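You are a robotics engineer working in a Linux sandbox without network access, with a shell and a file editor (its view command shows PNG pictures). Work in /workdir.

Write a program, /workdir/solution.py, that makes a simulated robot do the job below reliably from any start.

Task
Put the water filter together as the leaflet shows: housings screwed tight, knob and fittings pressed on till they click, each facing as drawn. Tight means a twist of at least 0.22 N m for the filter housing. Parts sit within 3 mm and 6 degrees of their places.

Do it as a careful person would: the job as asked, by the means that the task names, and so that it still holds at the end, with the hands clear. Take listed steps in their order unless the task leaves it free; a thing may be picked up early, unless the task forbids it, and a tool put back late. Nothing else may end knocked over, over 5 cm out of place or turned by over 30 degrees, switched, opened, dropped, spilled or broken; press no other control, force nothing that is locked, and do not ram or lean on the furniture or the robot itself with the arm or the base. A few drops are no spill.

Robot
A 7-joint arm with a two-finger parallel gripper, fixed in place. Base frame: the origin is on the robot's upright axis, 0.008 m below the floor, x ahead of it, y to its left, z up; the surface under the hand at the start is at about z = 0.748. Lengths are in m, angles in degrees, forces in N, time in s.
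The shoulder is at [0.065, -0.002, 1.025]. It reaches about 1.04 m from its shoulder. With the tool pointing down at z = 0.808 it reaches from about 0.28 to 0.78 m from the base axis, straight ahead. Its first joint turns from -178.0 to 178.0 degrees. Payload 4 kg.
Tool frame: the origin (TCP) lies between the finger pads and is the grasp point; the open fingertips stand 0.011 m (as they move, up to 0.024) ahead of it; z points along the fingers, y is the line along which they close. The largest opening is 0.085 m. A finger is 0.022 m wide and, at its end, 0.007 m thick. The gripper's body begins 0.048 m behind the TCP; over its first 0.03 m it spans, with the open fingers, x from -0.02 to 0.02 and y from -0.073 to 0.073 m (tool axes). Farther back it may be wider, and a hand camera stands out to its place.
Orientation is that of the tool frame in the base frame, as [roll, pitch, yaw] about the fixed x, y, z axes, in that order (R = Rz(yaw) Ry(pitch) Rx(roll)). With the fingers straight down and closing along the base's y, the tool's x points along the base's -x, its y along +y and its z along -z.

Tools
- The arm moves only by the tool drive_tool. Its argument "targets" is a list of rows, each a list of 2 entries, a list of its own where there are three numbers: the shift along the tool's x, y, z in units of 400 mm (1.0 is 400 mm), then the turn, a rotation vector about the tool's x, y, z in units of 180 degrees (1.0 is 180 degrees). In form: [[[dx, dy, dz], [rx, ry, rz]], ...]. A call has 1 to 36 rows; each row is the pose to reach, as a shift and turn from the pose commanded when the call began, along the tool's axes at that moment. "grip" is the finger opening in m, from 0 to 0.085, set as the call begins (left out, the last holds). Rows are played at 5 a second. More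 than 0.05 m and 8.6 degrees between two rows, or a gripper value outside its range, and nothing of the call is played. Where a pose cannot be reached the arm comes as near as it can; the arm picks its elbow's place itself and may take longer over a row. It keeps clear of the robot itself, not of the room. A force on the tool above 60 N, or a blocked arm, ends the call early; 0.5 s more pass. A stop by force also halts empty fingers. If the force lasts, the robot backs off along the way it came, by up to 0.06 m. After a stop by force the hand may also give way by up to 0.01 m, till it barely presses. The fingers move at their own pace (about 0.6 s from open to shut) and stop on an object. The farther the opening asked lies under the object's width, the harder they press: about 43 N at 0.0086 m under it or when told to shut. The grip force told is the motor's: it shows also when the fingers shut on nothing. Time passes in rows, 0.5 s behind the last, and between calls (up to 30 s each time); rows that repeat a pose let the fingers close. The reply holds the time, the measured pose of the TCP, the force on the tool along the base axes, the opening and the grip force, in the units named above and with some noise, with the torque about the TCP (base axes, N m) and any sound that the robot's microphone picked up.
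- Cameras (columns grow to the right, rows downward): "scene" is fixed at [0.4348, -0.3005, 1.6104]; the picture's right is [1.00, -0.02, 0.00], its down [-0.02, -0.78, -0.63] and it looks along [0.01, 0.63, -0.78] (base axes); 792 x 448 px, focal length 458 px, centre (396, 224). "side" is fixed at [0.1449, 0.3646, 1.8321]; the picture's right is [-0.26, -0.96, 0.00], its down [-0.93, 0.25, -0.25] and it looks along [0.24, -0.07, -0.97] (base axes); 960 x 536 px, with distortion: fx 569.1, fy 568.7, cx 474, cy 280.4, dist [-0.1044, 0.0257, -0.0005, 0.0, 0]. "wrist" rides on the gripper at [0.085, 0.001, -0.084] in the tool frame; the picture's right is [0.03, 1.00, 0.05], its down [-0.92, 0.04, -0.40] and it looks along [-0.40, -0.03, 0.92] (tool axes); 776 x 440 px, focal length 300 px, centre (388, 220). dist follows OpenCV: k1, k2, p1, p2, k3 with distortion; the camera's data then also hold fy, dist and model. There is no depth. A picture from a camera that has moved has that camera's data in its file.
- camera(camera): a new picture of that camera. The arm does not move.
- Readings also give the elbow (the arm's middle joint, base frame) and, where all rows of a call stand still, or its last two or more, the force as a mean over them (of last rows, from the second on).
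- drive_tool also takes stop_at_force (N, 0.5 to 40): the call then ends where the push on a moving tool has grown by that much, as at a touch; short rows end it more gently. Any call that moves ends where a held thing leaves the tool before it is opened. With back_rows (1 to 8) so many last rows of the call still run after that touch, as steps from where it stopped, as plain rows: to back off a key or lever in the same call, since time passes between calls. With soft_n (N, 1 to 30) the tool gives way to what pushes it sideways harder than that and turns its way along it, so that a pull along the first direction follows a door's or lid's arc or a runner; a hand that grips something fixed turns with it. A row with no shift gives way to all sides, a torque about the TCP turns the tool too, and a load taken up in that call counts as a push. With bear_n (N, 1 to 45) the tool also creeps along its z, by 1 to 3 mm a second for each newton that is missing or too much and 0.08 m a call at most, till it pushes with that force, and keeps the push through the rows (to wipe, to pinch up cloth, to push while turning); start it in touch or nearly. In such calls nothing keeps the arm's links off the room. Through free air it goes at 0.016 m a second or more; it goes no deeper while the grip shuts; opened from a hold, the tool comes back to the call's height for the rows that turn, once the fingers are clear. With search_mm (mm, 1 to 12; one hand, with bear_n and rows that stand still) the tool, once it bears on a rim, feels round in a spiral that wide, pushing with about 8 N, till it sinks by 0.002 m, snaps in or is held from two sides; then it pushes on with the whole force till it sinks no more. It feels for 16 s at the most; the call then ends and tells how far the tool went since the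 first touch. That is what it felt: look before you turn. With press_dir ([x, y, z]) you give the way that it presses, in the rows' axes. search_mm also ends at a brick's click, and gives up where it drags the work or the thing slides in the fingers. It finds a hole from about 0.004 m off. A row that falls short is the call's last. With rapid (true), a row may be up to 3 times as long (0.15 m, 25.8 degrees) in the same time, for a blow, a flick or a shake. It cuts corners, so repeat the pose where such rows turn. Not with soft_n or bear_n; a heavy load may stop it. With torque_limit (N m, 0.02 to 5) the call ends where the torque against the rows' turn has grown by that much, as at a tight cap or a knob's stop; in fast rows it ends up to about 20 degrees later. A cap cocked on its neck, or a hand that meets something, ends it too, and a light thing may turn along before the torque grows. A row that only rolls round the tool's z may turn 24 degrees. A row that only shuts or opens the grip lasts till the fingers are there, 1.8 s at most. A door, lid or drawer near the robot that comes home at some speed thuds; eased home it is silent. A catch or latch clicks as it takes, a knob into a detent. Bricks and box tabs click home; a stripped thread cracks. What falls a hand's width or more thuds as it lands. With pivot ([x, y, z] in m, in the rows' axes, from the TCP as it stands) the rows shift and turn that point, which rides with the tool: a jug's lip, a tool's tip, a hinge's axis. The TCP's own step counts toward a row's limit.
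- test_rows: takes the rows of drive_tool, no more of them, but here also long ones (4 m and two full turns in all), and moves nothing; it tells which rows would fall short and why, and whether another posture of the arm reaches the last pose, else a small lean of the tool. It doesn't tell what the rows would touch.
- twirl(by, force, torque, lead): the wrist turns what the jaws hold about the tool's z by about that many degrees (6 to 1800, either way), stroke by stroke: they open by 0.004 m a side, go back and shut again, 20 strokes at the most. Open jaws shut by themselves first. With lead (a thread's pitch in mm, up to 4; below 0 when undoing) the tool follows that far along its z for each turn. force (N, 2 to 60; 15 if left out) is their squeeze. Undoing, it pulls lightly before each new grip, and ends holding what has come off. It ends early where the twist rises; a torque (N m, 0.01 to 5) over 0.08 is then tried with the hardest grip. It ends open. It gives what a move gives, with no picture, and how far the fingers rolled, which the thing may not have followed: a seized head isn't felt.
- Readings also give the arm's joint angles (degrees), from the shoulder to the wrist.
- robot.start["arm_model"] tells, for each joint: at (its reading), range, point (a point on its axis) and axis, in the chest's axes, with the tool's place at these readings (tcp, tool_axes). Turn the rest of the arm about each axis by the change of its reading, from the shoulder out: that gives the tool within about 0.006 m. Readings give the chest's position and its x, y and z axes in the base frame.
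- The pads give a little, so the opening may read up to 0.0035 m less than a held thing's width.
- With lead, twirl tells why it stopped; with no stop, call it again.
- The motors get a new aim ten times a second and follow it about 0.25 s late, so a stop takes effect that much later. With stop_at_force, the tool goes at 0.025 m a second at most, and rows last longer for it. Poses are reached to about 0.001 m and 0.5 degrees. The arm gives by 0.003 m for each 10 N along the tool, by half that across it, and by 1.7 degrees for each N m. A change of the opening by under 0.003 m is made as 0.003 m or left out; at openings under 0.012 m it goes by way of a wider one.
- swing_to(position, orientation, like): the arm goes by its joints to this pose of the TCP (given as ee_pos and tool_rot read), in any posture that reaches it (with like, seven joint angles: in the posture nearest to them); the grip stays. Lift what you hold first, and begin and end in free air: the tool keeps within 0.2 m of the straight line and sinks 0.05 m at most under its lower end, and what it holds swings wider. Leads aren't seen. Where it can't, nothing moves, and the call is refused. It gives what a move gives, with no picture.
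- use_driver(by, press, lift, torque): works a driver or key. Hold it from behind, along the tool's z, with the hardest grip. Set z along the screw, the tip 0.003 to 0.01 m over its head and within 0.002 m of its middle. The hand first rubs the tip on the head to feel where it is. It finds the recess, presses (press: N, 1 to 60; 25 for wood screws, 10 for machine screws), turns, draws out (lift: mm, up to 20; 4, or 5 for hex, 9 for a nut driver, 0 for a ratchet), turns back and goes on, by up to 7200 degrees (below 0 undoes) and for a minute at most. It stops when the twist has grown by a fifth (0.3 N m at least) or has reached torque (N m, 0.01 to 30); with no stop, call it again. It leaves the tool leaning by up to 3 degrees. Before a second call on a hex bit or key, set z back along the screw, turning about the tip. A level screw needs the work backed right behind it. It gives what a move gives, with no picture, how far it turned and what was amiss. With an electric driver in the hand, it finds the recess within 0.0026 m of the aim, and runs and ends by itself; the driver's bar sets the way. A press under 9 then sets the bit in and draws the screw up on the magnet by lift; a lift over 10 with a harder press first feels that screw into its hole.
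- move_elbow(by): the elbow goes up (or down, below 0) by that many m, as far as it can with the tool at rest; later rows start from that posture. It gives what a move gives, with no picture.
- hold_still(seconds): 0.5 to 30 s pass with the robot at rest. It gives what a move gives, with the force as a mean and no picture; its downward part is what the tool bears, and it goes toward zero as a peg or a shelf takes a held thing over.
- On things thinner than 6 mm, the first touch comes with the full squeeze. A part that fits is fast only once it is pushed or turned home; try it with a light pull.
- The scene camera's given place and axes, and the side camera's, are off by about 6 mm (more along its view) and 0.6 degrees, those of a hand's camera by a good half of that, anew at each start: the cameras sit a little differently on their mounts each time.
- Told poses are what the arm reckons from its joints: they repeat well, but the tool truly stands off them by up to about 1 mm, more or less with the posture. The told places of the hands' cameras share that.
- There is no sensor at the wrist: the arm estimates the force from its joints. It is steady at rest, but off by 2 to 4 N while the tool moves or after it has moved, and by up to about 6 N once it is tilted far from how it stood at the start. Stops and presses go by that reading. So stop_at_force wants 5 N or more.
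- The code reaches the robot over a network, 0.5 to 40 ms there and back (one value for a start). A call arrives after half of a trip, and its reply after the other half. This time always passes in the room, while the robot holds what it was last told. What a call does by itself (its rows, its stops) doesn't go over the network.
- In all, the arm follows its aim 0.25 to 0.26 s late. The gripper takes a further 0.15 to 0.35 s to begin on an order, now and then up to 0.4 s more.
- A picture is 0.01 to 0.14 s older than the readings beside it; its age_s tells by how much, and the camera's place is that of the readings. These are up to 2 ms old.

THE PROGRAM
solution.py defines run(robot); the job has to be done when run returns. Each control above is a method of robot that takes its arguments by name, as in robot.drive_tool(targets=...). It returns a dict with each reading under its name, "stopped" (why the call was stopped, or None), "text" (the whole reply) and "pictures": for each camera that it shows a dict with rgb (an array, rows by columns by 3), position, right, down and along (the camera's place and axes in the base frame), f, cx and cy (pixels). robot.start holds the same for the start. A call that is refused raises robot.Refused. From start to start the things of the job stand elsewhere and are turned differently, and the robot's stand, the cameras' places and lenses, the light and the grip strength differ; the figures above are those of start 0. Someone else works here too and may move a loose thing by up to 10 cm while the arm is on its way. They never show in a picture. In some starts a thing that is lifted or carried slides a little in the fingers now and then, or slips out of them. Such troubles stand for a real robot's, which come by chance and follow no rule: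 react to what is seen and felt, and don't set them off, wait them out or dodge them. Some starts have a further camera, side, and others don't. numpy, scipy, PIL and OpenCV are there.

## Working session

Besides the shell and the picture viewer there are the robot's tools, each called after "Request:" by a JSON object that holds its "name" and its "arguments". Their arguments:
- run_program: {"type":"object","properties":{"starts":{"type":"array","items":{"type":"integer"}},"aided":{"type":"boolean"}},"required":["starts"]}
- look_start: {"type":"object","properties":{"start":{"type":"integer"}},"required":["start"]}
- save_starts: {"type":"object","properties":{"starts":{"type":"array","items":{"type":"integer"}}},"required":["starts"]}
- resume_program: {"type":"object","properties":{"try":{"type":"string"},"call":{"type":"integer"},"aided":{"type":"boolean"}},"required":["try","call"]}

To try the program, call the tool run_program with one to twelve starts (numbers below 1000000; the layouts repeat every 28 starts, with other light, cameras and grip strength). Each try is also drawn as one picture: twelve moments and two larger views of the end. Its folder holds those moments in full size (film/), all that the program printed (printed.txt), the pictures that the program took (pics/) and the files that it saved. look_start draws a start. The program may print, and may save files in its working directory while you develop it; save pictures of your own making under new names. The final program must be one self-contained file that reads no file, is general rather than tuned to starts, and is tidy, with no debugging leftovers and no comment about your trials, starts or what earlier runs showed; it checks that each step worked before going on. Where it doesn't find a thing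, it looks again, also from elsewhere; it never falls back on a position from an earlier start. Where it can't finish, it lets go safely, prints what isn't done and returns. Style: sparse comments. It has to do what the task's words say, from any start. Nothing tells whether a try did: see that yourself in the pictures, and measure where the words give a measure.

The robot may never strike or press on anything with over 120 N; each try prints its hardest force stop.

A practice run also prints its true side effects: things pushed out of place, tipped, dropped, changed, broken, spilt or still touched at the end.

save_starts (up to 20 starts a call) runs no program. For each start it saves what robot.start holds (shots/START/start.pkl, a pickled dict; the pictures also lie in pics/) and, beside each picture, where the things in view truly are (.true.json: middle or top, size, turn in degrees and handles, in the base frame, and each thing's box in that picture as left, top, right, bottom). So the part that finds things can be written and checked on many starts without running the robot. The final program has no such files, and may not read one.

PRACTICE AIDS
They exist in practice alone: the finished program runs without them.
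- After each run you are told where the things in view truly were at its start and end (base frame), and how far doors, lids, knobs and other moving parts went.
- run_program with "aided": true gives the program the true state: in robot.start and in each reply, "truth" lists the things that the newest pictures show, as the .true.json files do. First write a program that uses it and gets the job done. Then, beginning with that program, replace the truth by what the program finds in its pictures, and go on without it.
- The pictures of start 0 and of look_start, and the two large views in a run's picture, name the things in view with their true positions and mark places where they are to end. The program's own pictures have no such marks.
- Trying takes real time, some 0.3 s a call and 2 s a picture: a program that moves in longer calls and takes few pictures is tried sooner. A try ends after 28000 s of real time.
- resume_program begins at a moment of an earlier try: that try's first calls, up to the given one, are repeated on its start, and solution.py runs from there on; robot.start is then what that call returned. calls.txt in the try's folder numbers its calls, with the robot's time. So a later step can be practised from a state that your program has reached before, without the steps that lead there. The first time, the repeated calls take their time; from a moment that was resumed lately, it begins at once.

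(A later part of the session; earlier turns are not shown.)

```bash
cd /workdir && cat src/n_steps.py
```

```text
FREE_HEIGHT = 0.24
STROKE = 140
PITCH = 0.0028
TIGHT = 0.42    # N m, with room for the error of the reading


class Job:
    def __init__(self, robot):
        self.robot = robot
        self.cell = Cell(robot)
        self.arm, self.kin = self.cell.arm, self.cell.arm.kin
        self.planner = Planner(self.cell)
        self.todo = list(STEPS)
        self.held = None        # in the tool's frame
        self.taken_from = None
        self.last_seen = None
        self.spin = 0.0

    def goal(self, step, z):
        """The TCP's pose that has the held part's foot at height z over its seat."""
        return self.planner.seat_pose(step, self.held, z, self.spin)

    def high_goal(self, step, z):
        return self.kin.within_reach(*self.goal(step, z), self.cell.base.world(step.at + UP * z))

    @property
    def carried(self):
        return self.held.carried_to(self.arm.p, self.arm.R)

    @property
    def foot_height(self):
        return self.cell.base.local(self.carried.p)[2]

    def next_step(self):
        """The leaflet leaves the order of the last fittings free, so one that is hemmed in can wait."""
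        if self.todo[0].kind not in (ELBOW, GAUGE, SPOUT):
            return self.todo[0]
        return min(self.todo, key=lambda step: max(self.planner.direct(step).cost, 1.5))

    def must(self, went_through, trouble):
        if not went_through:
            say(self.arm, trouble)
            self.check_hold()
            raise Mishap(trouble)

    def check_hold(self):
        if self.held and ("left the tool" in self.arm.reply["text"] or self.arm.width < 0.5 * self.held.width):
            self.last_seen = self.carried.p
            say(self.arm, 'lost')
            self.let_go()
            raise Mishap("it slipped from the fingers")

    def rise(self, z, pivot=None):
        p, R = self.arm.aim_p, self.arm.aim_R
        lift = UP * max(0.0, z - p[2])
        return lift[2] < 0.002 or self.arm.line(*self.kin.within_reach(p + lift, R, (p if pivot is None else pivot) + lift))

    def sight(self, part, grasp, z, move, **options):
        """Brings the hand over a part, at height z, and finds the part anew from there."""
        p, R = grasp_pose(part, *grasp)
        above = np.r_[p[:2] - R[:2, 2] * (0.35 * (z - p[2]) + 0.02 * part.lying), z]
        self.must(move(*self.kin.within_reach(above, R, above), grip=part.opening, **options), "the way to it was blocked")
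        view = self.cell.look()
        seen, quality = fit_part(part, [view], self.cell.blocking(part))
        log('   look', view.tag, rel(seen, part), round(quality, 2))
        if quality < 0.3:
            self.cell.phantoms.append(part)
        self.must(quality >= (0.3 if part.lying else 0.45), "it isn't where it was")
        return seen, view

    def fetch(self, plan):
        cell, arm = self.cell, self.arm
        cell.loose.remove(plan.found)
        self.last_seen = plan.part.middle
        grasp = (*plan.hand, *cell.ground(plan.part))
        self.planner.tried.append(grasp_pose(plan.part, *grasp))
        part, view = self.sight(plan.part, grasp, cell.table + FREE_HEIGHT, arm.travel)
        self.must(not cell.forget_moved([view], part.grip_point, 0.15), "a part beside it has moved")
        part, view = self.sight(part, grasp, part.skin[:, 2].max() + 0.04, arm.line, stop_at_force=14)
        if part.kind is GAUGE and not part.lying and not dial_in_front(part, [view]):
            cell.loose.append(part.spun(180))
            raise Mishap("it faces the other way")
        self.must(self.close_on(part, *grasp_pose(part, *grasp)), "the grip missed it")
        self.planner.tried.pop()
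        self.held, self.taken_from = as_gripped(part, arm.p, arm.R), part
        keep('held', self.held); keep('part', part)
        way_out = part.R[:, 2] if part.R[2, 2] > 0.99 else UP
        self.must(arm.line(arm.aim_p + way_out * 0.022, step=0.006), "it didn't come up")

    def reach_down(self, p, R):
        arm = self.arm
        if not arm.line(p + UP * 0.025, R, stop_at_force=10):
            return False
        if arm.line(p, stop_at_force=8):
            return True
        say(arm, '   touch %.1f' % (1000 * (arm.p[2] - p[2])))
        short = arm.p[2] - p[2]
        arm.line(arm.p + UP * (0.0005 if short < 0.0025 else 0.004))
        return short < 0.0025

    def close_on(self, part, p, R):
        """Goes down to the grasp and shuts the fingers; says whether they hold the part."""
        arm = self.arm
        if part.kind is RING and hand_bottom(p, R, part.opening) < self.cell.ground(part)[0] + 0.0006:
            p = p - UP * 0.001      # a ring this low is only caught with the fingertips on the floor
        if not any(self.reach_down(p + R[:, 1] * aside, R) for aside in ((0, 0.003, -0.003) if part.lying else [0])):
            return False
        arm.grip(0)
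        say(arm, '   grip')
        caught = max(part.width - 0.0035, 0.6 * part.width) < arm.width < part.width + 0.0035
        if not caught:
            arm.grip(part.opening)
        return caught

    def lift_clear(self, least=0.0):
        """Lifts the held part over everything on the table; gives that height."""
        top = max(self.cell.cloud(with_base=True)[:, 2].max() + 0.02, least)
        self.must(self.rise(self.arm.p[2] + top - self.carried.skin[:, 2].min(), self.carried.p), "it was held back")
        return top

    def set_down(self, there):
        arm = self.arm
        p, R = tool_pose(self.held, there.p, there.R)
        lift = UP * (self.lift_clear() - there.skin[:, 2].min())
        self.must(arm.travel(*self.kin.within_reach(p + lift, R, there.p + lift)), "the way was blocked")
        if arm.line(p + UP * 0.025, R, stop_at_force=10):
            arm.line(p - UP * 0.002, R, step=0.003, stop_at_force=6)
        say(arm, '   set down %.1f' % (1000 * (arm.p[2] - p[2])))
        self.last_seen = there.middle
        self.let_go()

    def carry(self, step):
        cell, arm = self.cell, self.arm
        z = cell.base.local(UP * self.lift_clear(cell.base.world(UP * (step.mouth + 20))[2]))[2]
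        for _ in range(3):
            spin = self.planner.seating(step, self.held)[1]
            self.must(spin is not None, "there is no room for the hand")
            self.spin = spin
            p, R = self.high_goal(step, z)
            self.must(self.rise(p[2] - 0.01) and arm.travel(p, R), "the way to the base was blocked")
            if self.align(step, wide=True) < 12:
                break
        self.must(arm.line(*self.high_goal(step, z)), "the way to the base was blocked")

    def align(self, step, wide=False):
        """Finds the part in the fingers and the base in one picture; gives how far the aim has changed, in mm."""
        cell = self.cell
        before = cell.base.local(self.carried.p)
        view = cell.look()
        held, quality = fit_held(self.held, view, cell.blocking(self.carried, 0.04), cell.white)
        if quality > 0.3:
            self.held = held
        spread = (0.004, 0.004, 1.5) if wide else (5e-4, 5e-4, 0.01)
        if not cell.track_base([view], step.at, spread, [self.carried.hull], wide) and wide:
            self.rise(cell.table + 0.33, self.carried.p)
            views = (cell.look_at(cell.base.p, turn, 0, 0.33) for turn in (-100, 0, 100))
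            self.must(any(view and cell.track_base([view], step.at, spread, [self.carried.hull], True) for view in views),
                      "the base is out of sight")
        self.arm.settle()
        return np.linalg.norm(cell.base.local(self.carried.p) - before)

    def lower(self, step, offset):
        """Goes down till the part is in or touches; says whether it is in."""
        p, R = self.goal(step, min(self.foot_height + 2.5, step.mouth + 3))
        self.must(self.arm.line(p + offset, R), "it has jammed")
        p, R = self.goal(step, step.release - 1)
        self.arm.line(p + offset, R, step=0.004, stop_at_force=step.touch)
        say(self.arm, '   down %s %.1f' % ((offset[:2] * 1000).round(1), self.foot_height))
        self.check_hold()
        return self.foot_height < step.release + (24 if step.finish == "slide" else 4)

    def seat(self, step):
        arm = self.arm
        for radius, count in ((0, 1), (0.0007, 6), (0.0014, 10), (0.0022, 14)):
            for _ in range(3 if self.foot_height > step.mouth - 4 else 0):
                self.must(arm.line(*self.goal(step, step.mouth + 7), step=0.015, dwell=1), "it met something on its way down")
                if self.align(step) < 1.2:
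                    break
            if any(self.lower(step, heading(360 * k / count) * radius) for k in range(count)):
                return
        raise Mishap("it doesn't go on")

    def slide_down(self, step):
        """A cartridge can hang on its tube by its upper cap. It slides home once nothing pushes it sideways."""
        arm, cell, held = self.arm, self.cell, self.held
        hanging, p, R = self.carried, arm.p, arm.aim_R
        home = hanging.at(cell.base.world(step.at + UP * step.seat), hanging.R)
        self.let_go()
        for attempt in range(8 if hanging.p[2] > home.p[2] + 0.008 else 0):
            view = cell.look()
            down, up = (fit_part(part, [view], cell.blocking(part) + [cell.base], (2, 1.5))[1] for part in (home, hanging))
            log('   slide', view.tag, round(down, 2), round(up, 2))
            if down > up:
                return
            self.must(arm.line(p, R, stop_at_force=8), "the fingers met something")
            arm.grip(0)
            aside = p + heading(135 * attempt) * 0.0005
            arm.line(aside + UP * 0.004)
            arm.line(aside - UP * 0.02, step=0.004, stop_at_force=step.touch + 2 * attempt)
            self.held = held
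            self.let_go()

    def square_up(self):
        """Looks at a fitting as it stands free in its port, and turns it till it faces as drawn."""
        arm, cell, held = self.arm, self.cell, self.held
        for _ in range(3):
            part, p, R = self.carried, arm.p, arm.aim_R
            self.let_go()
            seen, quality = fit_part(part.at(part.p, cell.base.R), [cell.look()], cell.blocking(part) + [cell.base])
            self.must(arm.line(p, R, stop_at_force=10), "the fingers met something")
            arm.grip(0)
            self.held = held
            error = wrap(bearing(cell.base.R[:, 0]) - bearing(seen.R[:, 0]))
            log('   square', round(error, 1), round(quality, 2))
            if abs(error) < 1.5 or quality < 0.4:
                return
            arm.line(part.p + rot_z(error) @ (p - part.p), rot_z(error) @ R)

    def push(self, force, travel):
        """Pushes down by steps, up to that force or travel; says whether something clicked."""
        arm = self.arm
        clicks, lowest = arm.clicks, arm.p[2] - travel
        while arm.clicks == clicks and arm.force[2] < force and arm.p[2] > lowest:
            if not arm.line(arm.aim_p - UP * 0.0025, step=0.002):
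                break
        say(arm, '   push %.1f' % (1000 * (lowest + travel - arm.p[2])))
        arm.line(np.r_[arm.aim_p[:2], arm.p[2]], step=0.005)
        return arm.clicks > clicks

    def press_on(self, step, spot, R, run_up):
        """Pushes on a spot of a part with the lowest edge of the shut fingers."""
        arm = self.arm
        edge = R @ [-0.0105 * np.sign(R[2, 0]) * (abs(R[2, 0]) > 0.07), 0, fingertip_reach(0)]
        near = spot - edge + UP * 0.008
        opening = arm.width
        if not (arm.travel(near - R[:, 2] * run_up, R) and arm.line(near, step=0.02)):
            return False
        arm.grip(0)
        arm.settle()
        arm.line(near - UP * 0.014, R, step=0.003, stop_at_force=6)
        say(arm, '   on top')
        clicked = self.push(50, 0.016 if step.kind is SPOUT else 0.006)
        arm.line(near)
        arm.grip(opening)
        arm.line(near - R[:, 2] * run_up)
        return clicked

    def press_home(self, step, clicks):
        """Pushes it in by the grip, and from above if the grip slips first."""
        base = self.cell.base
        if step.kind is ELBOW:
            self.square_up()
        if self.arm.clicks == clicks:
            self.push(46, 0.004)
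        part = self.carried
        self.let_go()
        if self.arm.clicks == clicks:
            if step.kind is SPOUT:
                self.rise(self.cell.table + FREE_HEIGHT)
                self.press_on(step, base.world(step.at + UP * (step.release + 53)), base.R @ tool_down(0, 36), 0.16)
            else:
                top = base.world(step.at + UP * (step.release + part.local(part.skin)[:, 2].max()))
                self.press_on(step, top, self.arm.aim_R, 0.04)
        if self.arm.clicks == clicks:
            raise Failure(f"the {step.kind.name} didn't click")

    def screw_tight(self, step):
        """Turns the housing in strokes with a grip that slips before the base would turn."""
        arm = self.arm
        width, self.held = arm.width, None
        p = np.r_[self.cell.base.world(step.at)[:2], arm.p[2]]
        outwards = self.kin.azimuth(p)
        turned = 0.0
        arm.grip(width + 0.012)
        for _ in range(30):
            if not arm.line(p, tool_down(outwards + STROKE / 2), dwell=1):
                break
            arm.grip(width - 0.002)
            say(arm, '   stroke')
            sink = UP * (0.001 + PITCH * STROKE / 360)
            free = arm.line(p - sink, tool_down(outwards - STROKE / 2), torque_limit=0.3)
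            stroke = STROKE / 2 - arm.wrist_turn(arm.p, arm.R)
            turned, p = turned + stroke, p - UP * PITCH * stroke / 360
            say(arm, '     %d T %.2f' % (turned, arm.twist))
            arm.grip(width + 0.012)
            if turned > (1200 if free else 600) and self.stands_twist(p, outwards, width):
                self.rise(arm.p[2] + 0.05)
                return
        raise Failure("a housing doesn't come tight")

    def stands_twist(self, p, outwards, width):
        """Tries the housing in small steps with the hardest grip, reading the twist at rest."""
        arm = self.arm
        arm.line(p, tool_down(outwards + 20))
        arm.line(p, tool_down(outwards + 10), dwell=2)
        idle = arm.twist
        arm.grip(0)
        for _ in range(12):
            arm.line(p, rot_z(-1) @ arm.aim_R, dwell=2)
            twist = arm.twist - idle
            log('    twist %.2f' % twist)
            if twist > TIGHT:
                break
        arm.grip(width + 0.012)
        return twist > TIGHT

    def let_go(self):
        part, self.held = self.held, None
        self.arm.grip(part.width + 0.009)
        if part.lying and part.kind is SPOUT:
            self.arm.line(self.arm.aim_p - self.arm.aim_R[:, 2] * 0.06, step=0.015)     # out from under its neck
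        self.rise(self.arm.p[2] + 0.05)

    def seat_ring(self, seated):
        """A ring that has caught on its socket is levelled on the rim, then pushed down beside it."""
        arm, cell = self.arm, self.cell
        for attempt in range(5):
            arm.grip(0.085)
            view = cell.look()
            arm.line(arm.aim_p, rot_z(-np.copysign(60, arm.q[6])) @ arm.aim_R)
            redness, ring = ring_on_socket(seated, Finder([view, cell.look()], cell.white, seated.scale), cell.base)
            log('   ring', view.tag, rel(ring, seated)); tru(cell, seated)
            self.must(redness > 0.6, "it missed its socket")
            if ring is seated:
                return
            outwards = self.kin.azimuth(seated.p)
            R = tool_down(outwards + wrap(bearing(ring.R[:, 2]) + 90 + (0, 0, 35, -35, 90)[attempt] - outwards, 180))
            p = seated.p + UP * fingertip_reach(0.045)
            arm.travel(p + UP * 0.05, R, grip=0.039 * seated.scale)
            arm.settle()
            arm.line(p + UP * 0.028, R)
            for opening, height in ((0.039 * seated.scale, 0.013), (0.0457 * seated.scale + 0.002, 0.005)):
                arm.line(arm.aim_p + UP * 0.002)
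                arm.grip(opening)
                arm.line(p + UP * height, R, step=0.004, stop_at_force=14)
                say(arm, '   ring push %.1f' % (1000 * (arm.p[2] - p[2])))
            arm.line(p + UP * 0.06)
        raise Mishap("it is caught on its socket")

    def sits(self, step, placed, views):
        cell = self.cell
        cell.track_base(views, step.at, (0.002, 0.002, 1.0), [cell.on_base(placed).hull], len(views) > 1)
        part = cell.on_base(placed)
        seen, quality = fit_edges(lambda x: part.at(part.p + x[:3], rotvec(x[3:]) @ part.R),
                                  [5e-4, 5e-4, 0.003, 0.01, 0.01, 1e-6 if part.kind.is_round else 0.06],
                                  views, others=cell.blocking(part) + [cell.base])
        log('   check', views[0].tag, rel(seen, part), round(quality, 2)); tru(cell, part)
        if part.kind in CARTRIDGES:
            quality = min(quality, fit_part(Part(TUBE, part.p, part.R, part.scale), views, [part], (2, 1.5))[1])
            log('   tube', round(quality, 2))
        return quality > 0.42 and np.linalg.norm(seen.p - part.p) < 0.003 and angle_between(seen.R, part.R) < 6

    def inspect(self, step):
        """Checks that the part sits in its place, from several sides if one picture leaves doubt."""
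        cell = self.cell
        placed = Part(step.kind, (step.at + UP * step.seat) * cell.base.scale / 1000, np.eye(3), cell.base.scale)
        self.last_seen = cell.base.world(step.at)
        if step.kind is RING:
            self.seat_ring(cell.on_base(placed))
        elif not self.sits(step, placed, [cell.look()]):
            self.stand_back()
            if not self.sits(step, placed, cell.scan(self.last_seen + UP * 0.04).views):
                self.must(step.finish in ("screw", "click"), "it isn't in its place")
                print(f"The {step.kind.name} is fast, but the pictures don't show it true in its place.")
        cell.fitted.append(placed)
        self.last_seen = None

    def stand_back(self):
        self.rise(self.cell.table + 0.27)
        self.arm.grip(0.085)

    def boards(self, sides):
        return [rot_z(side) @ self.cell.base.p * [1.15, 1.15, 1] + UP * 0.03 for side in sides]

    def search(self, kind):
        """Looks for the parts that aren't where they were: near there first, then all over the table."""
        cell = self.cell
        if self.last_seen is not None and len(cell.loose) < len(self.todo):
            self.stand_back()
            cell.survey([np.r_[self.last_seen[:2], cell.table + 0.02]], self.todo, 0.18, strays=True)
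        for twist in (-45, 0):
            if not any(part.kind is kind for part in cell.loose):
                self.stand_back()
                cell.survey(self.boards((-38, 0, 38)), self.todo, 0.28, twist, strays=True)
        if not any(part.kind is kind for part in cell.loose):
            raise Failure(f"the {kind.name} wasn't found where it can be gripped")

    def attempt(self, step):
        """Says whether the part is in its place, and not just better placed for the next grasp."""
        if self.held and self.held.lying:
            self.set_down(self.taken_from)
        if not self.held:
            self.search(step.kind)
            for ring in self.planner.candidates(step) if step.kind is RING else []:
                if np.linalg.norm((self.cell.base.local(ring.p) - step.at)[:2]) < 4:
                    self.cell.loose.remove(ring)
                    self.cell.look_at(ring.p, 0, 0, 0.12)
                    return True
            self.rise(self.cell.table + FREE_HEIGHT)
            plan = self.planner.choose(step)
            self.fetch(plan)
            if isinstance(plan.target, Part):
                self.set_down(plan.target)
                return False
        step = step.for_grip(self.held)
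        self.carry(step)
        clicks = self.arm.clicks
        self.seat(step)
        if step.finish == "stand":
            self.cell.loose.append(self.planner.stood_up(step, self.spin))
            self.last_seen = self.carried.p
            self.let_go()
            return False
        if step.finish == "click":
            self.press_home(step, clicks)
        elif step.finish == "slide":
            self.slide_down(step)
        elif step.finish == "screw":
            self.screw_tight(step)
        else:
            self.let_go()
        return True

    def assemble(self, step):
        for _ in range(14):
            try:
                if self.attempt(step):
                    return self.inspect(step)
            except Mishap as trouble:
                log('  MISHAP', trouble, _C[0])
                print(f"{step.kind.name}: {trouble}")
        raise Failure(f"the {step.kind.name} couldn't be put on")

    def begin(self):
        cell = self.cell
        cell.find_base()
        self.stand_back()
        for sides, twist in (((-30, 30), 0), ((36, -36), -45)):
            if len(cell.loose) < len(self.todo):
                cell.survey(self.boards(sides), self.todo, twist=twist)

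    def run(self):
        try:
            self.begin()
            while self.todo:
                step = self.next_step()
                log(step.kind.name, self.arm.reply['t'], 'call', calls(self))
                self.assemble(step)
                self.todo.remove(step)
            print("The water filter is put together.")
        except Failure as trouble:
            print(f"Stopped: {trouble}. Not done: {', '.join(step.kind.name for step in self.todo)}.")
            if self.held:
                with suppress(Mishap):
                    self.set_down(self.taken_from)
        self.rise(self.cell.table + 0.3)


def run(robot):
    Job(robot).run()
```

```bash
cd /workdir && cat src/a_arm.py src/e_plan.py src/m_planner.py
```

```text
from contextlib import suppress
from copy import copy
from dataclasses import dataclass, replace
from functools import cache, cached_property

import cv2
import numpy as np
from scipy import ndimage
from scipy.optimize import differential_evolution, least_squares
from scipy.spatial.transform import Rotation

UP = np.array([0.0, 0.0, 1.0])


def rotvec(v):
    return cv2.Rodrigues(np.asarray(v, float))[0]


def rot_z(deg):
    return rotvec(UP * np.radians(deg))


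def heading(deg):
    return rot_z(deg)[:, 0]


def bearing(v):
    return float(np.degrees(np.arctan2(v[1], v[0])))


def wrap(deg, period=360.0):
    return (deg + period / 2) % period - period / 2


def first(pair):
    return pair[0]


def unit(v):
    return v / np.linalg.norm(v, axis=-1, keepdims=True)


def angle_between(A, B):
    return np.degrees(Rotation.from_matrix(A.T @ B).magnitude())


def tool_down(yaw, lean=0.0):
    """Fingers down, camera towards yaw; lean tips the wrist over to the camera's side."""
    return rot_z(yaw) @ rotvec([0, np.radians(lean), 0]) @ np.diag([1.0, -1.0, -1.0])


class Kinematics:
    def __init__(self, start):
        model = start["arm_model"]
        chest = np.array(start["chest position"])
        self.zero = np.array(model["at"])
        self.limits = np.array(model["range"])
        self.points = np.array(model["point"]) + chest
        self.axes = unit(np.array(model["axis"]))
        self.tcp = np.array(model["tcp"]) + chest
        self.rot = Rotation.from_euler("xyz", start["tool_rot"], degrees=True).as_matrix()

    def azimuth(self, p):
        return bearing(np.asarray(p)[:2] - self.points[0, :2])

    def forward(self, q):
        R, t, axes, points = np.eye(3), np.zeros(3), [], []
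        for axis, point, angle in zip(self.axes, self.points, np.radians(q - self.zero)):
            axes.append(R @ axis)
            points.append(R @ point + t)
            step = rotvec(axis * angle)
            t = t + R @ (point - step @ point)
            R = R @ step
        p = R @ self.tcp + t
        jacobian = np.vstack([np.cross(axes, p - np.array(points)).T, np.array(axes).T])
        return p, R @ self.rot, jacobian

    def inverse(self, p, R, swivel):
        """Joint angles with the elbow up and the third joint at swivel, or None."""
        az = self.azimuth(p)
        q = np.array([az, 40, swivel, 70, -0.7 * swivel, 70, wrap(bearing(R[:, 1]) + 90 - az)], float)
        free = [0, 1, 3, 4, 5, 6]
        for _ in range(40):
            at, rot, jacobian = self.forward(q)
            error = np.r_[p - at, Rotation.from_matrix(R @ rot.T).as_rotvec()]
            if np.abs(error).max() < 1e-4:
                q[6] = wrap(q[6])
                return q
            J = jacobian[:, free]
            step = np.degrees(np.linalg.solve(J.T @ J + 1e-5 * np.eye(6), J.T @ error))
            q[free] += step * min(1.0, 25 / np.abs(step).max())
            q[3] = max(q[3], 1.0)
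        return None

    def posture(self, p, R, margin=12.0):
        """The most upright posture that keeps clear of the joints' ends, or None."""
        margins = np.array([5, 5, 5, 6, 5, 3, margin])
        for swivel in (0, 12, -12, 24, -24, 36, -36, 50, -50, 65, -65):
            q = self.inverse(np.asarray(p, float), R, swivel)
            if q is None and swivel == 0:
                break
            if q is not None and (q > self.limits[:, 0] + margins).all() and (q < self.limits[:, 1] - margins).all():
                return q
        return None

    def within_reach(self, p, R, pivot):
        """The pose, tipped about pivot towards the robot or upright as far as it takes to reach it."""
        for tip in range(0, 45, 4):
            for axis in (heading(self.azimuth(p) - 90), np.cross(UP, R[:, 2])):
                turn = rotvec(axis * np.radians(tip))
                pose = pivot + turn @ (p - pivot), turn @ R
                if self.posture(*pose) is not None:
                    return pose
        return p, R


class Arm:
    def __init__(self, robot):
        self.robot = robot
        self.kin = Kinematics(robot.start)
        self.clicks = 0
        self.note(robot.start)
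        self.settle()

    def note(self, reply):
        self.reply = reply
        self.p = np.array(reply["ee_pos"])
        self.R = Rotation.from_euler("xyz", reply["tool_rot"], degrees=True).as_matrix()
        self.q = np.array(reply["joint angles"])
        self.force = np.array(reply["force"])
        self.twist = reply["torque"][2]
        self.width = reply["grip_width"]
        self.clicks += any("snap" in line or "click" in line for line in reply["text"].splitlines() if "heard" in line)
        return reply

    def settle(self):
        """Counts further moves from where the tool is, which takes out the error that it stands with."""
        self.aim_p, self.aim_R = self.p, self.R

    def play(self, poses, **options):
        rows = [[(self.aim_R.T @ (p - self.aim_p) / 0.4).tolist(),
                 (Rotation.from_matrix(self.aim_R.T @ R).as_rotvec() / np.pi).tolist()] for p, R in poses]
        reply = self.note(self.robot.drive_tool(targets=rows, **options))
        cut_short = reply["stopped"] or "out of reach" in reply["text"]
        self.aim_p, self.aim_R = (self.p, self.R) if cut_short else poses[-1]
        return not cut_short

    def follow(self, poses, **options):
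        return all(self.play(poses[k:k + 36], **options) for k in range(0, len(poses), 36))

    def line(self, p, R=None, step=0.03, dwell=0, **options):
        p0, R0 = self.aim_p, self.aim_R
        spin = Rotation.from_matrix(R0.T @ (R0 if R is None else R)).as_rotvec()
        n = int(max(np.linalg.norm(p - p0) / step, np.degrees(np.linalg.norm(spin)) / 8)) + 1
        poses = [(p0 + (p - p0) * k / n, R0 @ rotvec(spin * k / n)) for k in range(1, n + 1)]
        return self.follow(poses + poses[-1:] * dwell, **options)

    def wrist_turn(self, p, R):
        return wrap(bearing(R[:, 1]) + 90 - self.kin.azimuth(p))

    def arc(self, p, R, **options):
        """Goes round the robot's axis to a pose, the way that keeps the wrist off its joint's end."""
        hub = self.kin.points[0] * [1, 1, 0]
        ends, leans = [], []
        for at, rot in ((self.aim_p, self.aim_R), (p, R)):
            azimuth, turn = self.kin.azimuth(at), self.wrist_turn(at, rot)
            ends.append(np.array([azimuth, np.linalg.norm((at - hub)[:2]), at[2], turn]))
            leans.append(Rotation.from_matrix(rot_z(-azimuth) @ rot @ tool_down(turn).T).as_rotvec())

        def pose(t):
            azimuth, radius, z, turn = ends[0] + (ends[1] - ends[0]) * t
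            lean = rotvec(leans[0] + (leans[1] - leans[0]) * t)
            return hub + heading(azimuth) * radius + UP * z, rot_z(azimuth) @ lean @ tool_down(turn)

        fine = [pose(t) for t in np.linspace(0, 1, 21)]
        pace = max(max(np.linalg.norm(b[0] - a[0]) / 0.035, angle_between(a[1], b[1]) / 8) for a, b in zip(fine, fine[1:]))
        return self.follow([pose(t) for t in np.linspace(0, 1, int(20 * pace) + 2)[1:]] + [(p, R)], **options)

    def swing(self, p, R, q):
        euler = Rotation.from_matrix(R).as_euler("xyz", degrees=True)
        try:
            self.note(self.robot.swing_to(position=p.tolist(), orientation=euler.tolist(), like=q.tolist()))
        except self.robot.Refused:
            log('refused', p, q)
            return False
        self.aim_p, self.aim_R = (self.p, self.R) if self.reply["stopped"] else (p, R)
        return not self.reply["stopped"]

    def travel(self, p, R, **options):
        """A move through free air. Near the wrist's end the elbow has to be swung out, and back afterwards."""
        def eased(at, rot, side):
            return rot @ rot_z(wrap(self.wrist_turn(at, rot) - side * 150))

        if abs(self.q[2]) > 15 or abs(self.wrist_turn(self.aim_p, self.aim_R)) > 163:
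            near_end = abs(self.wrist_turn(self.aim_p, self.aim_R)) > 150
            home = eased(self.aim_p, self.aim_R, np.sign(self.q[6])) if near_end else self.aim_R
            q = self.kin.posture(self.aim_p, home)
            if q is None or not self.swing(self.aim_p, home, q):
                self.line(self.aim_p, home)
        q = self.kin.posture(p, R)
        if q is None:
            return False
        plain = q[2] == 0 and abs(self.wrist_turn(p, R)) <= 163
        if self.arc(p, R if plain else eased(p, R, np.sign(q[6])), **options) and plain:
            return True
        return not self.reply["stopped"] and (self.swing(p, R, q) or self.line(p, R))

    def grip(self, width):
        self.play([(self.aim_p, self.aim_R)], grip=float(np.clip(width, 0, 0.085)))


def hand_boxes(width):
    """The room the hand takes, as (low, high) corners over x, |y| and z of the tool."""
    tip, half = fingertip_reach(width), width / 2
    return np.array([
        [(-0.011, half, tip - 0.038), (0.011, half + 0.0075, tip)],
        [(-0.008, half, tip - 0.038), (0.008, half + 0.015, tip - 0.006)],
        [(-0.0195, min(half, 0.018), -0.048), (0.0195, half + 0.03, tip - 0.036)],
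        [(-0.02, 0, -0.08), (0.02, 0.064 + 0.2 * half, -0.045)],
        [(-0.038, 0, -0.11), (0.038, 0.064, -0.078)],
        [(-0.047, 0, -0.3), (0.08, 0.047, -0.11)],
        [(0.03, 0, -0.12), (0.11, 0.025, -0.072)]])


def hand_bottom(p, R, width):
    corners = np.vstack([box_corners(*box.T) for box in hand_boxes(width)])
    return p[2] + min((corners @ R[2]).min(), (corners * [1, -1, 1] @ R[2]).min())


def clearance(p, R, width, cloud):
    """The hand's distance from the nearest point of the cloud."""
    boxes = hand_boxes(width)
    local = (cloud - p) @ R
    local[:, 1] = np.abs(local[:, 1])
    outside = np.maximum(np.maximum(boxes[:, None, 0] - local, local - boxes[:, None, 1]), 0)
    return np.sqrt((outside ** 2).sum(-1).min(initial=1.0))


def grasp_pose(part, yaw, lean, roll, floor, holders):
    """The TCP's pose on a part; the angles are in the part's axes.

    The fingertips stay over the floor and the holders' points, and then grip more with their low corner."""
    R = part.R @ tool_down(yaw, lean) @ rotvec([np.radians(roll), 0, 0])
    reach, back = fingertip_reach(part.width), part.opening / 2 + 0.0075
    p = part.grip_point - R[:, 2] * (reach - (part.grip.depth + part.grip.slope * abs(np.sin(np.radians(lean)))) / 1000)
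    corner = p + R @ [-np.copysign(0.011, R[2, 0]), 0, reach]
    lifts = max(0.0, floor + 0.0003 - corner[2] + abs(R[2, 1]) * back) + np.arange(0, 0.012, 0.0004)[:, None]
    share = 0.75 * ramp(lifts, 0, 0.004) * ramp(abs(R[2, 0]), 0.03, 0.2)
    places = p + UP * lifts + share * (part.grip_point - corner) * [1, 1, 0]
    x, y, z = ((holders[:, None] - places) @ R).T
    blocked = ((np.abs(x) < 0.012) & (np.abs(y) > part.width / 2) & (np.abs(y) < back + 0.001) & (z < reach)).any(1)
    return places[-1 if blocked.all() else blocked.argmin()], R


def as_gripped(part, p, R):
    """The part in the tool's frame, once the pads have centred and squared it."""
    held = part.seen_from(p, R)
    axis = held.R @ held.grip.axis
    return held.turned(rotvec(np.cross(axis, unit(axis * [1, 0, 1]))), held.grip_point, held.grip_point * [0, -1, 0])


def tool_pose(held, foot, facing):
    R = facing @ held.R.T
    return foot - R @ held.p, R


@dataclass(eq=False)
class Step:
    """Heights are those of the part's foot, in the base's mm."""
    kind: Kind
    at: np.ndarray
    mouth: float            # where it meets what takes it
    release: float          # how far down the hand brings it
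    seat: float
    finish: str = "set"
    lean: float = 0.0       # the hand's best lean
    leeway: float = 14.0    # and how readily it is given up
    touch: float = 5.0      # N that count as a stop on the way in
    tilt: float = 0.0

    def for_grip(self, held):
        """A ring goes on aslant, with its far side hooked over the rim, as the finger inside it stops on the rim."""
        if held.lying and not self.kind.is_round:
            return replace(self, finish="stand", release=self.seat + 4)
        if self.kind is not RING:
            return self
        fingertip = [(x, 0, fingertip_reach(held.width)) for x in (-0.011, 0.011)]
        under = np.clip(2.4 - held.local(fingertip)[:, 2].min(), 3.5, 10)
        release = SOCKET_TOP - 3.75 + under / 2
        return replace(self, tilt=np.degrees((under + 1.8) / 50.5), release=release, mouth=release + 5)


STEPS = ([Step(RING, at, SOCKET_TOP + 3, SOCKET_TOP - 2, PLATE_TOP, leeway=5) for at in SOCKETS]
         + [Step(TUBE, at, 41.5, 27.7, 27.7) for at in SOCKETS]
         + [Step(kind, at, 141.5, 27.7, 27.7, "slide", touch=9) for kind, at in zip(CARTRIDGES, SOCKETS)]
         + [Step(HOUSING, at, SOCKET_TOP, 40, 31.4, "screw", leeway=2) for at in SOCKETS]
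         + [Step(CORE, PORTS[2], PORT_TOP, 29.5, 29.5),
            Step(KNOB, PORTS[2], 68, 58, 56.5, "click"),
            Step(ELBOW, PORTS[0], PORT_TOP, 31, 29.5, "click", lean=24, leeway=8),
            Step(GAUGE, PORTS[1], PORT_TOP, 31, 29.5, "click", lean=8),
            Step(SPOUT, PORTS[3], PORT_TOP, 31, 29.5, "click")])


@dataclass
class Plan:
    cost: float = np.inf
    found: Part = None      # the part as it is listed
    part: Part = None       # the same, spun and with the grip to use
    hand: tuple = ()        # yaw, lean, roll
    target: object = None   # the spin to seat it with, or the part as it is to be laid aside


class Planner:
    """Chooses grasps that serve both to take a part and to put it where it goes."""

    def __init__(self, cell):
        self.cell, self.kin = cell, cell.arm.kin
        self.tried = []     # grasps that came to nothing
        self.retakes = {}

    def seat_pose(self, step, held, z, spin):
        base = self.cell.base
        return tool_pose(held, base.world(step.at + UP * z), base.R @ rot_z(spin) @ rotvec([np.radians(step.tilt), 0, 0]))

    def roomiest(self, options, width, cloud, floor):
        """Of the options (cost, p, R, label), the one within reach that leaves the hand most room: (cost, label)."""
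        best = np.inf, None
        for cost, p, R, label in sorted(options, key=first):
            if cost >= best[0]:
                break
            if R[2, 2] > -0.5 or hand_bottom(p, R, width) < floor - 0.001:
                continue
            tcp, *others = (np.linalg.norm(self.cell.overhang(p + R @ at)) for at in ((0, 0, 0), (0, 0, -0.38), (0.09, 0, -0.1)))
            if max(others) > tcp + 0.02:
                continue
            near = cloud[np.linalg.norm((cloud - p + 0.1 * R[:, 2])[:, :2], axis=1) < 0.22]
            gap = min(clearance(p + UP * z, R, width, near) for z in (0, 0.05))
            cost += 8 * ramp(gap, 0.014, 0) ** 2
            q = self.kin.posture(p + UP * 0.025, R) if gap > 0.0005 and cost < best[0] else None
            if q is not None and self.kin.posture(p, R) is not None:
                cost += 0.3 * ramp(abs(q[6]), 60, 160) + 0.7 * bool(q[2]) + ramp(q[3], 30, 8)
                best = min(best, (cost, label), key=first)
        return best

    def stood_up(self, step, spin):
        base = self.cell.base
        return Part(step.kind, base.world(step.at + UP * (step.seat + 1.5)), base.R @ rot_z(spin), base.scale)

    def retaking(self, step):
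        """A fallen fitting is first stood up in its port. For each way it can face there, the cost to take it again."""
        key = step.kind, len(self.cell.fitted)
        if key not in self.retakes:
            parts = {spin: self.stood_up(step, spin) for spin in range(0, 360, 10)}
            self.retakes[key] = {spin: self.to_seat(step, part, Plan()).cost / 5 for spin, part in parts.items()
                                 if not any(other.hull.contains(part.skin, 4).any() for other in self.cell.mounted)}
        return self.retakes[key]

    def seating(self, step, held, found=None):
        """The (cost, spin) to seat a part with."""
        cell, options = self.cell, []
        spins = dict.fromkeys(range(0, 360, 10), 0) if step.kind.is_round else self.retaking(step) if held.lying else {0: 0}
        step = step.for_grip(held)
        for spin, cost in spins.items():
            p, R = self.seat_pose(step, held, step.release, spin)
            cost += 0.3 * (1 + R[:, 0] @ cell.base.R[:, 1])
            options.append((cost + 2 * (step.finish == "screw" and abs(cell.arm.wrist_turn(p, R)) > 90), p, R, spin))
        return self.roomiest(options, held.width + 0.008, cell.cloud(found), cell.levels[2])

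    def grip_cost(self, part, p, R):
        """A shallow bite, a holder close by and an earlier miss count against a grasp."""
        x, _, z = (part.grip_point - p) @ R
        bite = min(fingertip_reach(part.width) - z, 0.011 - abs(x))
        if bite < 0.0003:
            return np.inf
        gap = np.linalg.norm(self.cell.holders - part.grip_point, axis=1).min(initial=1) if part.kind is RING else 1
        misses = sum(np.linalg.norm(p - at) < 0.008 and angle_between(R, rot) < 12 for at, rot in self.tried)
        return 10 * ramp(bite, min(part.grip.depth, 6) / 1000, 0) ** 2 + ramp(gap, 0.011, 0.004) + misses ** 2

    def cheapest(self, found, ways, leans, placing, best):
        """ways and leans are lists of (cost, choice); placing(part, held) gives the (cost, target) of what follows."""
        cell = self.cell
        cloud, ground = cell.cloud(found, with_base=True), cell.ground(ways[0][1])
        choices = [(way_cost + lean_cost + 0.3 * rank, part, (yaw, lean, roll)) for way_cost, part in ways
                   for lean_cost, lean in leans for rank, (yaw, roll) in enumerate(part.grip.hands)]
        for cost, part, hand in sorted(choices, key=first):
            if cost >= best.cost:
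                break
            grasps = [(spun, *grasp_pose(spun, *hand, *ground))
                      for spun in map(part.spun, range(0, 360, 10) if part.kind.is_round else [0])]
            options = [(self.grip_cost(spun, p, R), p, R, spun) for spun, p, R in grasps]
            options = [option for option in options if cost + option[0] < best.cost]
            taking, part = self.roomiest(options, part.opening, cloud, ground[0])
            if cost + taking < best.cost:
                putting, target = placing(part, as_gripped(part, *grasp_pose(part, *hand, *ground)))
                if cost + taking + putting < best.cost:
                    best = Plan(cost + taking + putting, found, part, hand, target)
        return best

    def to_seat(self, step, found, best, as_it_lies=None):
        leans = [(abs(lean - 48) / 14 if found.lying else abs(lean - step.lean) / step.leeway, lean) for lean in range(-56, 57, 8)]
        return self.cheapest(found, (as_it_lies or found).ways_to_take(), leans, lambda _, held: self.seating(step, held, found), best)

    def to_spot(self, step, found, best, spot):
        """Moves a part that is awkward to take to a clear spot, turned so that it can be taken from there."""
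        cell = self.cell

        def move(turn):
            return turn, found.middle, np.r_[(spot - found.middle)[:2], cell.table - found.turned(turn, found.middle).skin[:, 2].min()]

        def placing(part, held):
            laid = [(cost, part.turned(*motion)) for cost, motion in moves]
            options = [(cost, *tool_pose(held, there.p, there.R), there) for cost, there in laid]
            return self.roomiest(options, part.opening, cell.cloud(found, with_base=True), cell.table)

        turns = [rot_z(yaw) for yaw in range(0, 360, 15)]
        later = np.array([self.to_seat(step, found, Plan(20.0), found.turned(*move(turn @ found.laid_flat()))).cost for turn in turns])
        later += 0.08 * (np.roll(later, 1) + np.roll(later, -1))
        log('   later', np.round(later).astype(int))
        moves = [(cost + extra, move(turn @ tip)) for cost, turn in zip(later, turns) if cost < 20
                 for extra, tip in ((0, found.laid_flat()), (1, np.eye(3)))]
        leans = [(1.5 + abs(lean) / 20, lean + upright) for lean in range(-48, 49, 12) for upright in ((90, -90) if found.lying else [0])]
        return self.cheapest(found, found.ways_to_shift(), leans, placing, best)

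    def candidates(self, step):
        return sorted((part for part in self.cell.loose if part.kind is step.kind), key=lambda part: np.linalg.norm(part.p))

    def direct(self, step):
        plan = Plan()
        for found in self.candidates(step):
            plan = self.to_seat(step, found, plan)
        return plan

    def choose(self, step):
        plan = self.direct(step)
        log('   direct', round(plan.cost, 2))
        if plan.part is None or (plan.part.lying and plan.cost > 7):
            spot = self.cell.clear_spot()
            for found in self.candidates(step):
                plan = self.to_spot(step, found, plan, spot)
        if plan.part is None:
            self.cell.phantoms += self.candidates(step)
            self.cell.loose = [part for part in self.cell.loose if part.kind is not step.kind]
            raise Mishap("it can't be gripped where it is")
        log('   plan', round(plan.cost, 2), plan.hand, plan.part.grip.point, int(wrap(bearing(plan.part.R[:,0])-bearing(plan.found.R[:,0]))), show(plan.part), show(plan.target) if isinstance(plan.target, Part) else plan.target)
        return plan
```

```bash
cd /workdir && cat src/m_job.py; grep -n "blocked\|MISHAP\|refused" runs/037_start17/log.txt | cut -c1-260 | tail -30
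```

```text
WORK_RADIUS = 0.5


class Failure(Exception):
    """The job can't go on."""


class Mishap(Exception):
    """This attempt at a step went wrong."""


class Cell:
    """The arm, its camera and what is known of the things on the table."""

    def __init__(self, robot):
        self.robot = robot
        self.arm = arm = Arm(robot)
        self.mount = np.zeros(6)
        self.first_view = View(robot.start["pictures"]["wrist"], self.mount, (arm.p, arm.R, arm.width))
        self.eye_in_tool = (self.first_view.eye - arm.p) @ arm.R
        self.gaze_in_tool = self.first_view.axes[:, 2] @ arm.R
        self.table = 0.745
        self.base = None
        self.white = np.ones(3)
        self.loose = []
        self.phantoms = []  # parts that weren't there on a closer look
        self.fitted = []    # in the base's frame
        self.holders = np.zeros((0, 3))     # points on the boards' rails and pegs

    def on_base(self, part):
        return part.carried_to(self.base.p, self.base.R)

    @property
    def mounted(self):
        return [self.on_base(part) for part in self.fitted]

    @property
    def levels(self):
        """The heights of the table, the boards and the base's plate."""
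        return self.table + np.array([0, BOARD_TOP, PLATE_TOP]) * self.base.scale / 1000

    def ground(self, part):
        """The level that a part is on, and the holders' points round it."""
        floor = self.levels[self.levels < part.skin[:, 2].min() + 0.004].max(initial=self.table)
        return floor, self.holders[np.linalg.norm(self.holders - part.middle, axis=1) < 0.1]

    def cloud(self, without=None, with_base=False):
        base = [surface_points(self.base), self.base.world(PLATE_POINTS)] if with_base else [self.base.p]
        return np.vstack([part.skin for part in self.loose + self.mounted if part is not without] + base)

    def blocking(self, body, within=0.15):
        """What may stand between the camera and this body."""
        return [part.hull for part in self.loose + self.mounted
                if part is not body and part.kind is not RING and np.linalg.norm(part.p - body.p) < within]

    def overhang(self, point):
        """How far a point is outside the work area, beyond which there may be walls."""
        off = np.zeros(3) if self.base is None else (point - self.base.p) * [1, 1, 0]
        return off * (1 - WORK_RADIUS / max(np.linalg.norm(off), WORK_RADIUS))

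    def look(self):
        arm = self.arm
        return View(self.robot.camera(camera="wrist")["pictures"]["wrist"], self.mount, (arm.p, arm.R, arm.width))

    def look_at(self, target, turn, lean, height):
        """A picture of target with the TCP that high over the table; turn counts from straight outwards."""
        kin = self.arm.kin
        outwards = kin.azimuth(target)
        for tip in (0, 8, 16, 24, 32, 40):
            R = rotvec(heading(outwards - 90) * np.radians(tip)) @ tool_down(outwards + turn, lean)
            gaze, offset = R @ self.gaze_in_tool, R @ self.eye_in_tool
            p = target + gaze * (self.table + height + offset[2] - target[2]) / gaze[2] - offset
            p = p - max(self.overhang(p + offset), self.overhang(p - 0.31 * R[:, 2]), key=np.linalg.norm)
            if kin.posture(p, R) is not None:
                self.arm.travel(p, R)
                return self.look()
        return None

    def find_base(self):
        fixed = [View(picture) for name, picture in self.robot.start["pictures"].items() if name != "wrist"]
        hints = sorted(filter(None, (spot_base(v, self.table) for v in fixed + [self.first_view])), key=first, reverse=True)
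        places = [hint[1].p for hint in hints] + [heading(a) * 0.58 + UP * self.table for a in (45, 10, 80, -25, 115)]
        for place in places:
            view = self.look_at(place, 140, 0, 0.25)
            found = view and spot_base(view, self.table)
            if not found:
                continue
            middle = found[1].world([0, -15, 35])
            views = [view] + [self.look_at(middle, *pose) for pose in
                              ((150, 20, 0.2), (70, -10, 0.18), (-10, 0, 0.18), (-90, 15, 0.19), (-150, -12, 0.18))]
            base, quality = calibrate([v for v in views if v], found[1], self.mount)
            log('base', base.p.round(4), round(bearing(base.R[:, 0]), 2), round(base.scale, 4), round(quality, 2), (self.mount * 1000).round(1))
            if quality > 0.6:
                self.base, self.table, self.white = base, base.p[2], plate_colour([v for v in views if v], base)
                return
            self.mount[:] = 0
        raise Failure("the filter base wasn't found")

    def track_base(self, views, pivot, spread, carried, search=False):
        """Keeps the base's place up to date; says whether it was seen."""
        def fit(guess):
            hiding = [part.carried_to(guess.p, guess.R).hull for part in self.fitted if part.kind is not RING] + carried
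            return fit_edges(lambda x: guess.turned(rot_z(x[2]), guess.world(pivot), [x[0], x[1], 0]), spread, views,
                             (5, 3, 2, 1.5), hiding)

        base = Part(BASE, self.base.p, self.base.R, self.base.scale)
        fits = [fit(base)]
        if search and fits[0][1] < 0.7:
            poses = [(rot_z(turn) @ base.R, self.table) for turn in range(-45, 46, 3)]
            fits += [fit(guess) for guess in Finder(views, self.white, base.scale).find(BASE, poses, base.p, 0.14, tries=5)[:3]]
        seen, quality = max(fits, key=lambda each: each[1])
        log('   base', views[0].tag, (1000 * (seen.world(pivot) - base.world(pivot)))[:2].round(1), round(bearing(seen.R[:, 0]) - bearing(base.R[:, 0]), 1), round(quality, 2), self.arm.q[[2, 6]])
        if quality > 0.5:
            self.base = self.base.at(seen.p, seen.R)
        return quality > 0.5

    def scan(self, centre, twist=0):
        views = [self.look_at(centre, turn + twist, lean, 0.27) for turn, lean in ((-90, -5), (0, -18), (80, -5), (140, 0))]
        return Finder([view for view in views if view], self.white, self.base.scale)

    def clear_spot(self):
        """The barest patch of table behind the base."""
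        finder, patch = self.scan(self.base.world([0, 160, 0])), grid(0.07, 0.003)
        spots = [self.base.world([x, y, 0]) for x in range(-80, 81, 20) for y in (150, 170)]
        log('   clutter', np.round([finder.clutter(spot + patch) for spot in spots], 3))
        return min(spots, key=lambda spot: finder.clutter(spot + patch) + 0.2 * np.linalg.norm(spot - self.base.p))

    def forget_moved(self, views, centre, radius):
        """Strikes off the parts near centre that aren't where they were; says whether there were any."""
        def is_gone(part):
            others = self.blocking(part)
            sight = [len(match_edges(view, part, 1, others)[0]) / (len(part.outline(view)[0]) + 10) for view in views]
            return sum(sight) > 0.6 and fit_part(part, views, others)[1] < 0.3

        gone = [part for part in self.loose if np.linalg.norm((part.p - centre)[:2]) < radius and is_gone(part)]
        if gone: log('   gone', [(part.kind.name, show(part)) for part in gone])
        self.loose = [part for part in self.loose if part not in gone]
        return bool(gone)

    def note_part(self, part, finder, on_holder):
        if part.kind is GAUGE and not dial_in_front(part, finder.views):
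            part = part.spun(180)
        if part.lying:
            gripped = np.abs(part.local(part.skin)[:, 2] - part.ways_to_take()[0][1].grip.point[2]) < 14
            gap = min(part.skin[gripped, 2].min() - self.levels, key=abs)
            part = part.at(part.p - UP * gap * (gap < 0.003 and abs(part.R[2, 2]) < 0.09), part.R)
        if on_holder and part.kind is RING:
            rails = find_rails(part, finder)
            log('     rails', rel(rails, part))
            part = part.spun(bearing(rails.R[:, 0]) - bearing(part.R[:, 0]))
            self.holders = np.vstack([self.holders, rails.world(RAIL_POINTS)])
        elif on_holder and (part.kind.collar or part.kind is TUBE):
            self.holders = np.vstack([self.holders, part.world(circle(part.kind.collar or 5, 12, 12))])
        log('    ', show(part))
        self.loose.append(part)

    @property
    def footprint(self):
        return [(self.base.world([x, 0, 0]), 0.09) for x in (-85, 0, 85)]

    def on_boards(self, kind, finder, centre, radius, taken):
        poses = standing_poses(kind, self.base.world(UP * (BOARD_TOP + kind.rest))[2])
        return finder.find(kind, poses, centre, radius, taken + self.footprint)[:5]

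    def astray(self, step, finder, centre, radius, taken):
        """Candidates for a part that stands or lies anywhere, its seat included."""
        base, kind = self.base, step.kind
        in_seat = [pose for z in np.arange(step.seat, step.mouth + 1, 3) for pose in standing_poses(kind, base.world(UP * z)[2])]
        parts = finder.find(kind, in_seat, base.world(step.at), 0.006)
        taken = taken + [(port, 0.012) for port in base.world(PORTS)]
        if not kind.collar:
            parts += finder.find(kind, [pose for z in self.levels for pose in standing_poses(kind, z)], centre, radius, taken)[:4]
        for left_out in (taken, taken + self.footprint) if kind.rolls else []:
            parts += finder.find_fallen(kind, self.levels, centre, radius, left_out)
        return parts

    def trust(self, part):
        """The base's grey edges can pass for a fallen part, and so can whatever did before."""
        if np.linalg.norm(self.overhang(part.middle)) > 0.04:
            return 0.0
        at_base = part.lying and part.kind.colour in COLOURLESS and (np.abs(self.base.local(part.middle)[:2]) < (145, 75)).all()
        letdowns = sum(other.kind is part.kind and np.linalg.norm(other.middle - part.middle) < 0.04 for other in self.phantoms)
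        return (0.4 if at_base else 1) * 0.6 ** letdowns

    def survey(self, centres, steps, radius=0.24, twist=0, strays=False):
        """Looks round these places for the parts that the steps still lack."""
        finders = [(self.scan(centre, twist), centre) for centre in centres]
        for finder, centre in finders:
            self.forget_moved(finder.views, centre, 0.16)
        for kind in SEARCH_ORDER:
            its_steps = [step for step in steps if step.kind is kind]
            wanted = len(its_steps) - sum(part.kind is kind for part in self.loose)
            if wanted <= 0:
                continue
            hits, taken = [], [(part.p, part.radius + 0.003) for part in self.loose + self.mounted if not part.lying]
            for finder, centre in finders:
                found = self.on_boards(kind, finder, centre, radius, taken)
                found += self.astray(its_steps[0], finder, centre, radius, taken) if strays else []
                for score, part in (finder.refine(part, self.blocking(part)) for part in found):
                    hits.append((score * self.trust(part), part, finder))
            log(' ', kind.name, sorted([round(float(hit[0]), 2) for hit in hits])[::-1][:wanted + 2], finders[-1][0].views[-1].tag)
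            for score, part, finder in sorted(hits, key=first, reverse=True):
                if wanted and score > (0.17 if part.lying or kind in (TUBE, ELBOW, GAUGE) else 0.12) and not any(part.overlaps(other) for other in self.loose):
                    self.note_part(part, finder, not strays)
                    wanted -= 1
237:  PRINT spout: the way to the base was blocked
238:refused [0.3726 0.3769 0.9723] [ 58.61194468  11.18755353   0.         126.96467419  82.12318044
257:the way to the base was blocked e 0.0 0.0 0.0 F -2.0 0.5 -2.2 w 19.8 39.7 out of reach, approached as far as the arm can: row 14 (row 14: the arm would meet the robot's body; short by 0.004 m and 4.0 degrees)
258:  MISHAP the way to the base was blocked 1227
259:  PRINT spout: the way to the base was blocked
260:refused [0.3748 0.3789 0.9706] [ 63.11655986  13.06593455   0.         129.4576379  102.10205995
318:  MISHAP it doesn't go on 1349
320:refused [0.3605     0.3726     0.95256851] [ 71.57078556  19.09519148   0.         137.55236914 120.59858948
339:the way to the base was blocked e 0.0 0.0 0.0 F -1.4 0.5 -2.1 w 20.5 39.5 out of reach, approached as far as the arm can: row 16 (row 16: the arm would meet the robot's body; short by 0.008 m and 7.0 degrees)
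340:  MISHAP the way to the base was blocked 1402
341:  PRINT spout: the way to the base was blocked
342:refused [0.3643 0.3753 0.9627] [ 65.90222645  13.75814048   0.         130.68168961 101.23374163
361:the way to the base was blocked e 0.0 0.0 0.0 F -1.2 -0.3 -3.8 w 20.5 40.0 out of reach, approached as far as the arm can: row 16 (row 16: the arm would meet the robot's body; short by 0.004 m and 4.0 degrees)
362:  MISHAP the way to the base was blocked 1453
363:  PRINT spout: the way to the base was blocked
364:refused [0.3637 0.3745 0.9595] [ 67.49288832  14.86311114   0.         131.706956   104.60806414
383:the way to the base was blocked e 0.0 0.0 0.0 F 0.2 1.7 -2.6 w 19.8 39.8 out of reach, approached as far as the arm can: row 16 (row 16: the arm would meet the robot's body; short by 0.008 m and 7.0 degrees)
384:  MISHAP the way to the base was blocked 1505
385:  PRINT spout: the way to the base was blocked
386:refused [0.3649 0.3766 0.956 ] [ 62.79146559  15.00456283   0.         118.49925178  47.17451781
444:  MISHAP it doesn't go on 1627
446:refused [0.3591     0.3698     0.95816336] [ 66.16494239  14.27798471   0.         135.7885308  119.77465238
470:  MISHAP dropped 1689
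482:  MISHAP the grip missed it 1714
499:  MISHAP it met something on its way down 1749
512:  MISHAP the grip missed it 1781
526:  MISHAP it met something on its way down 1811
539:  MISHAP the grip missed it 1843
551:  MISHAP the grip missed it 1869
563:  MISHAP the grip missed it 1895
```

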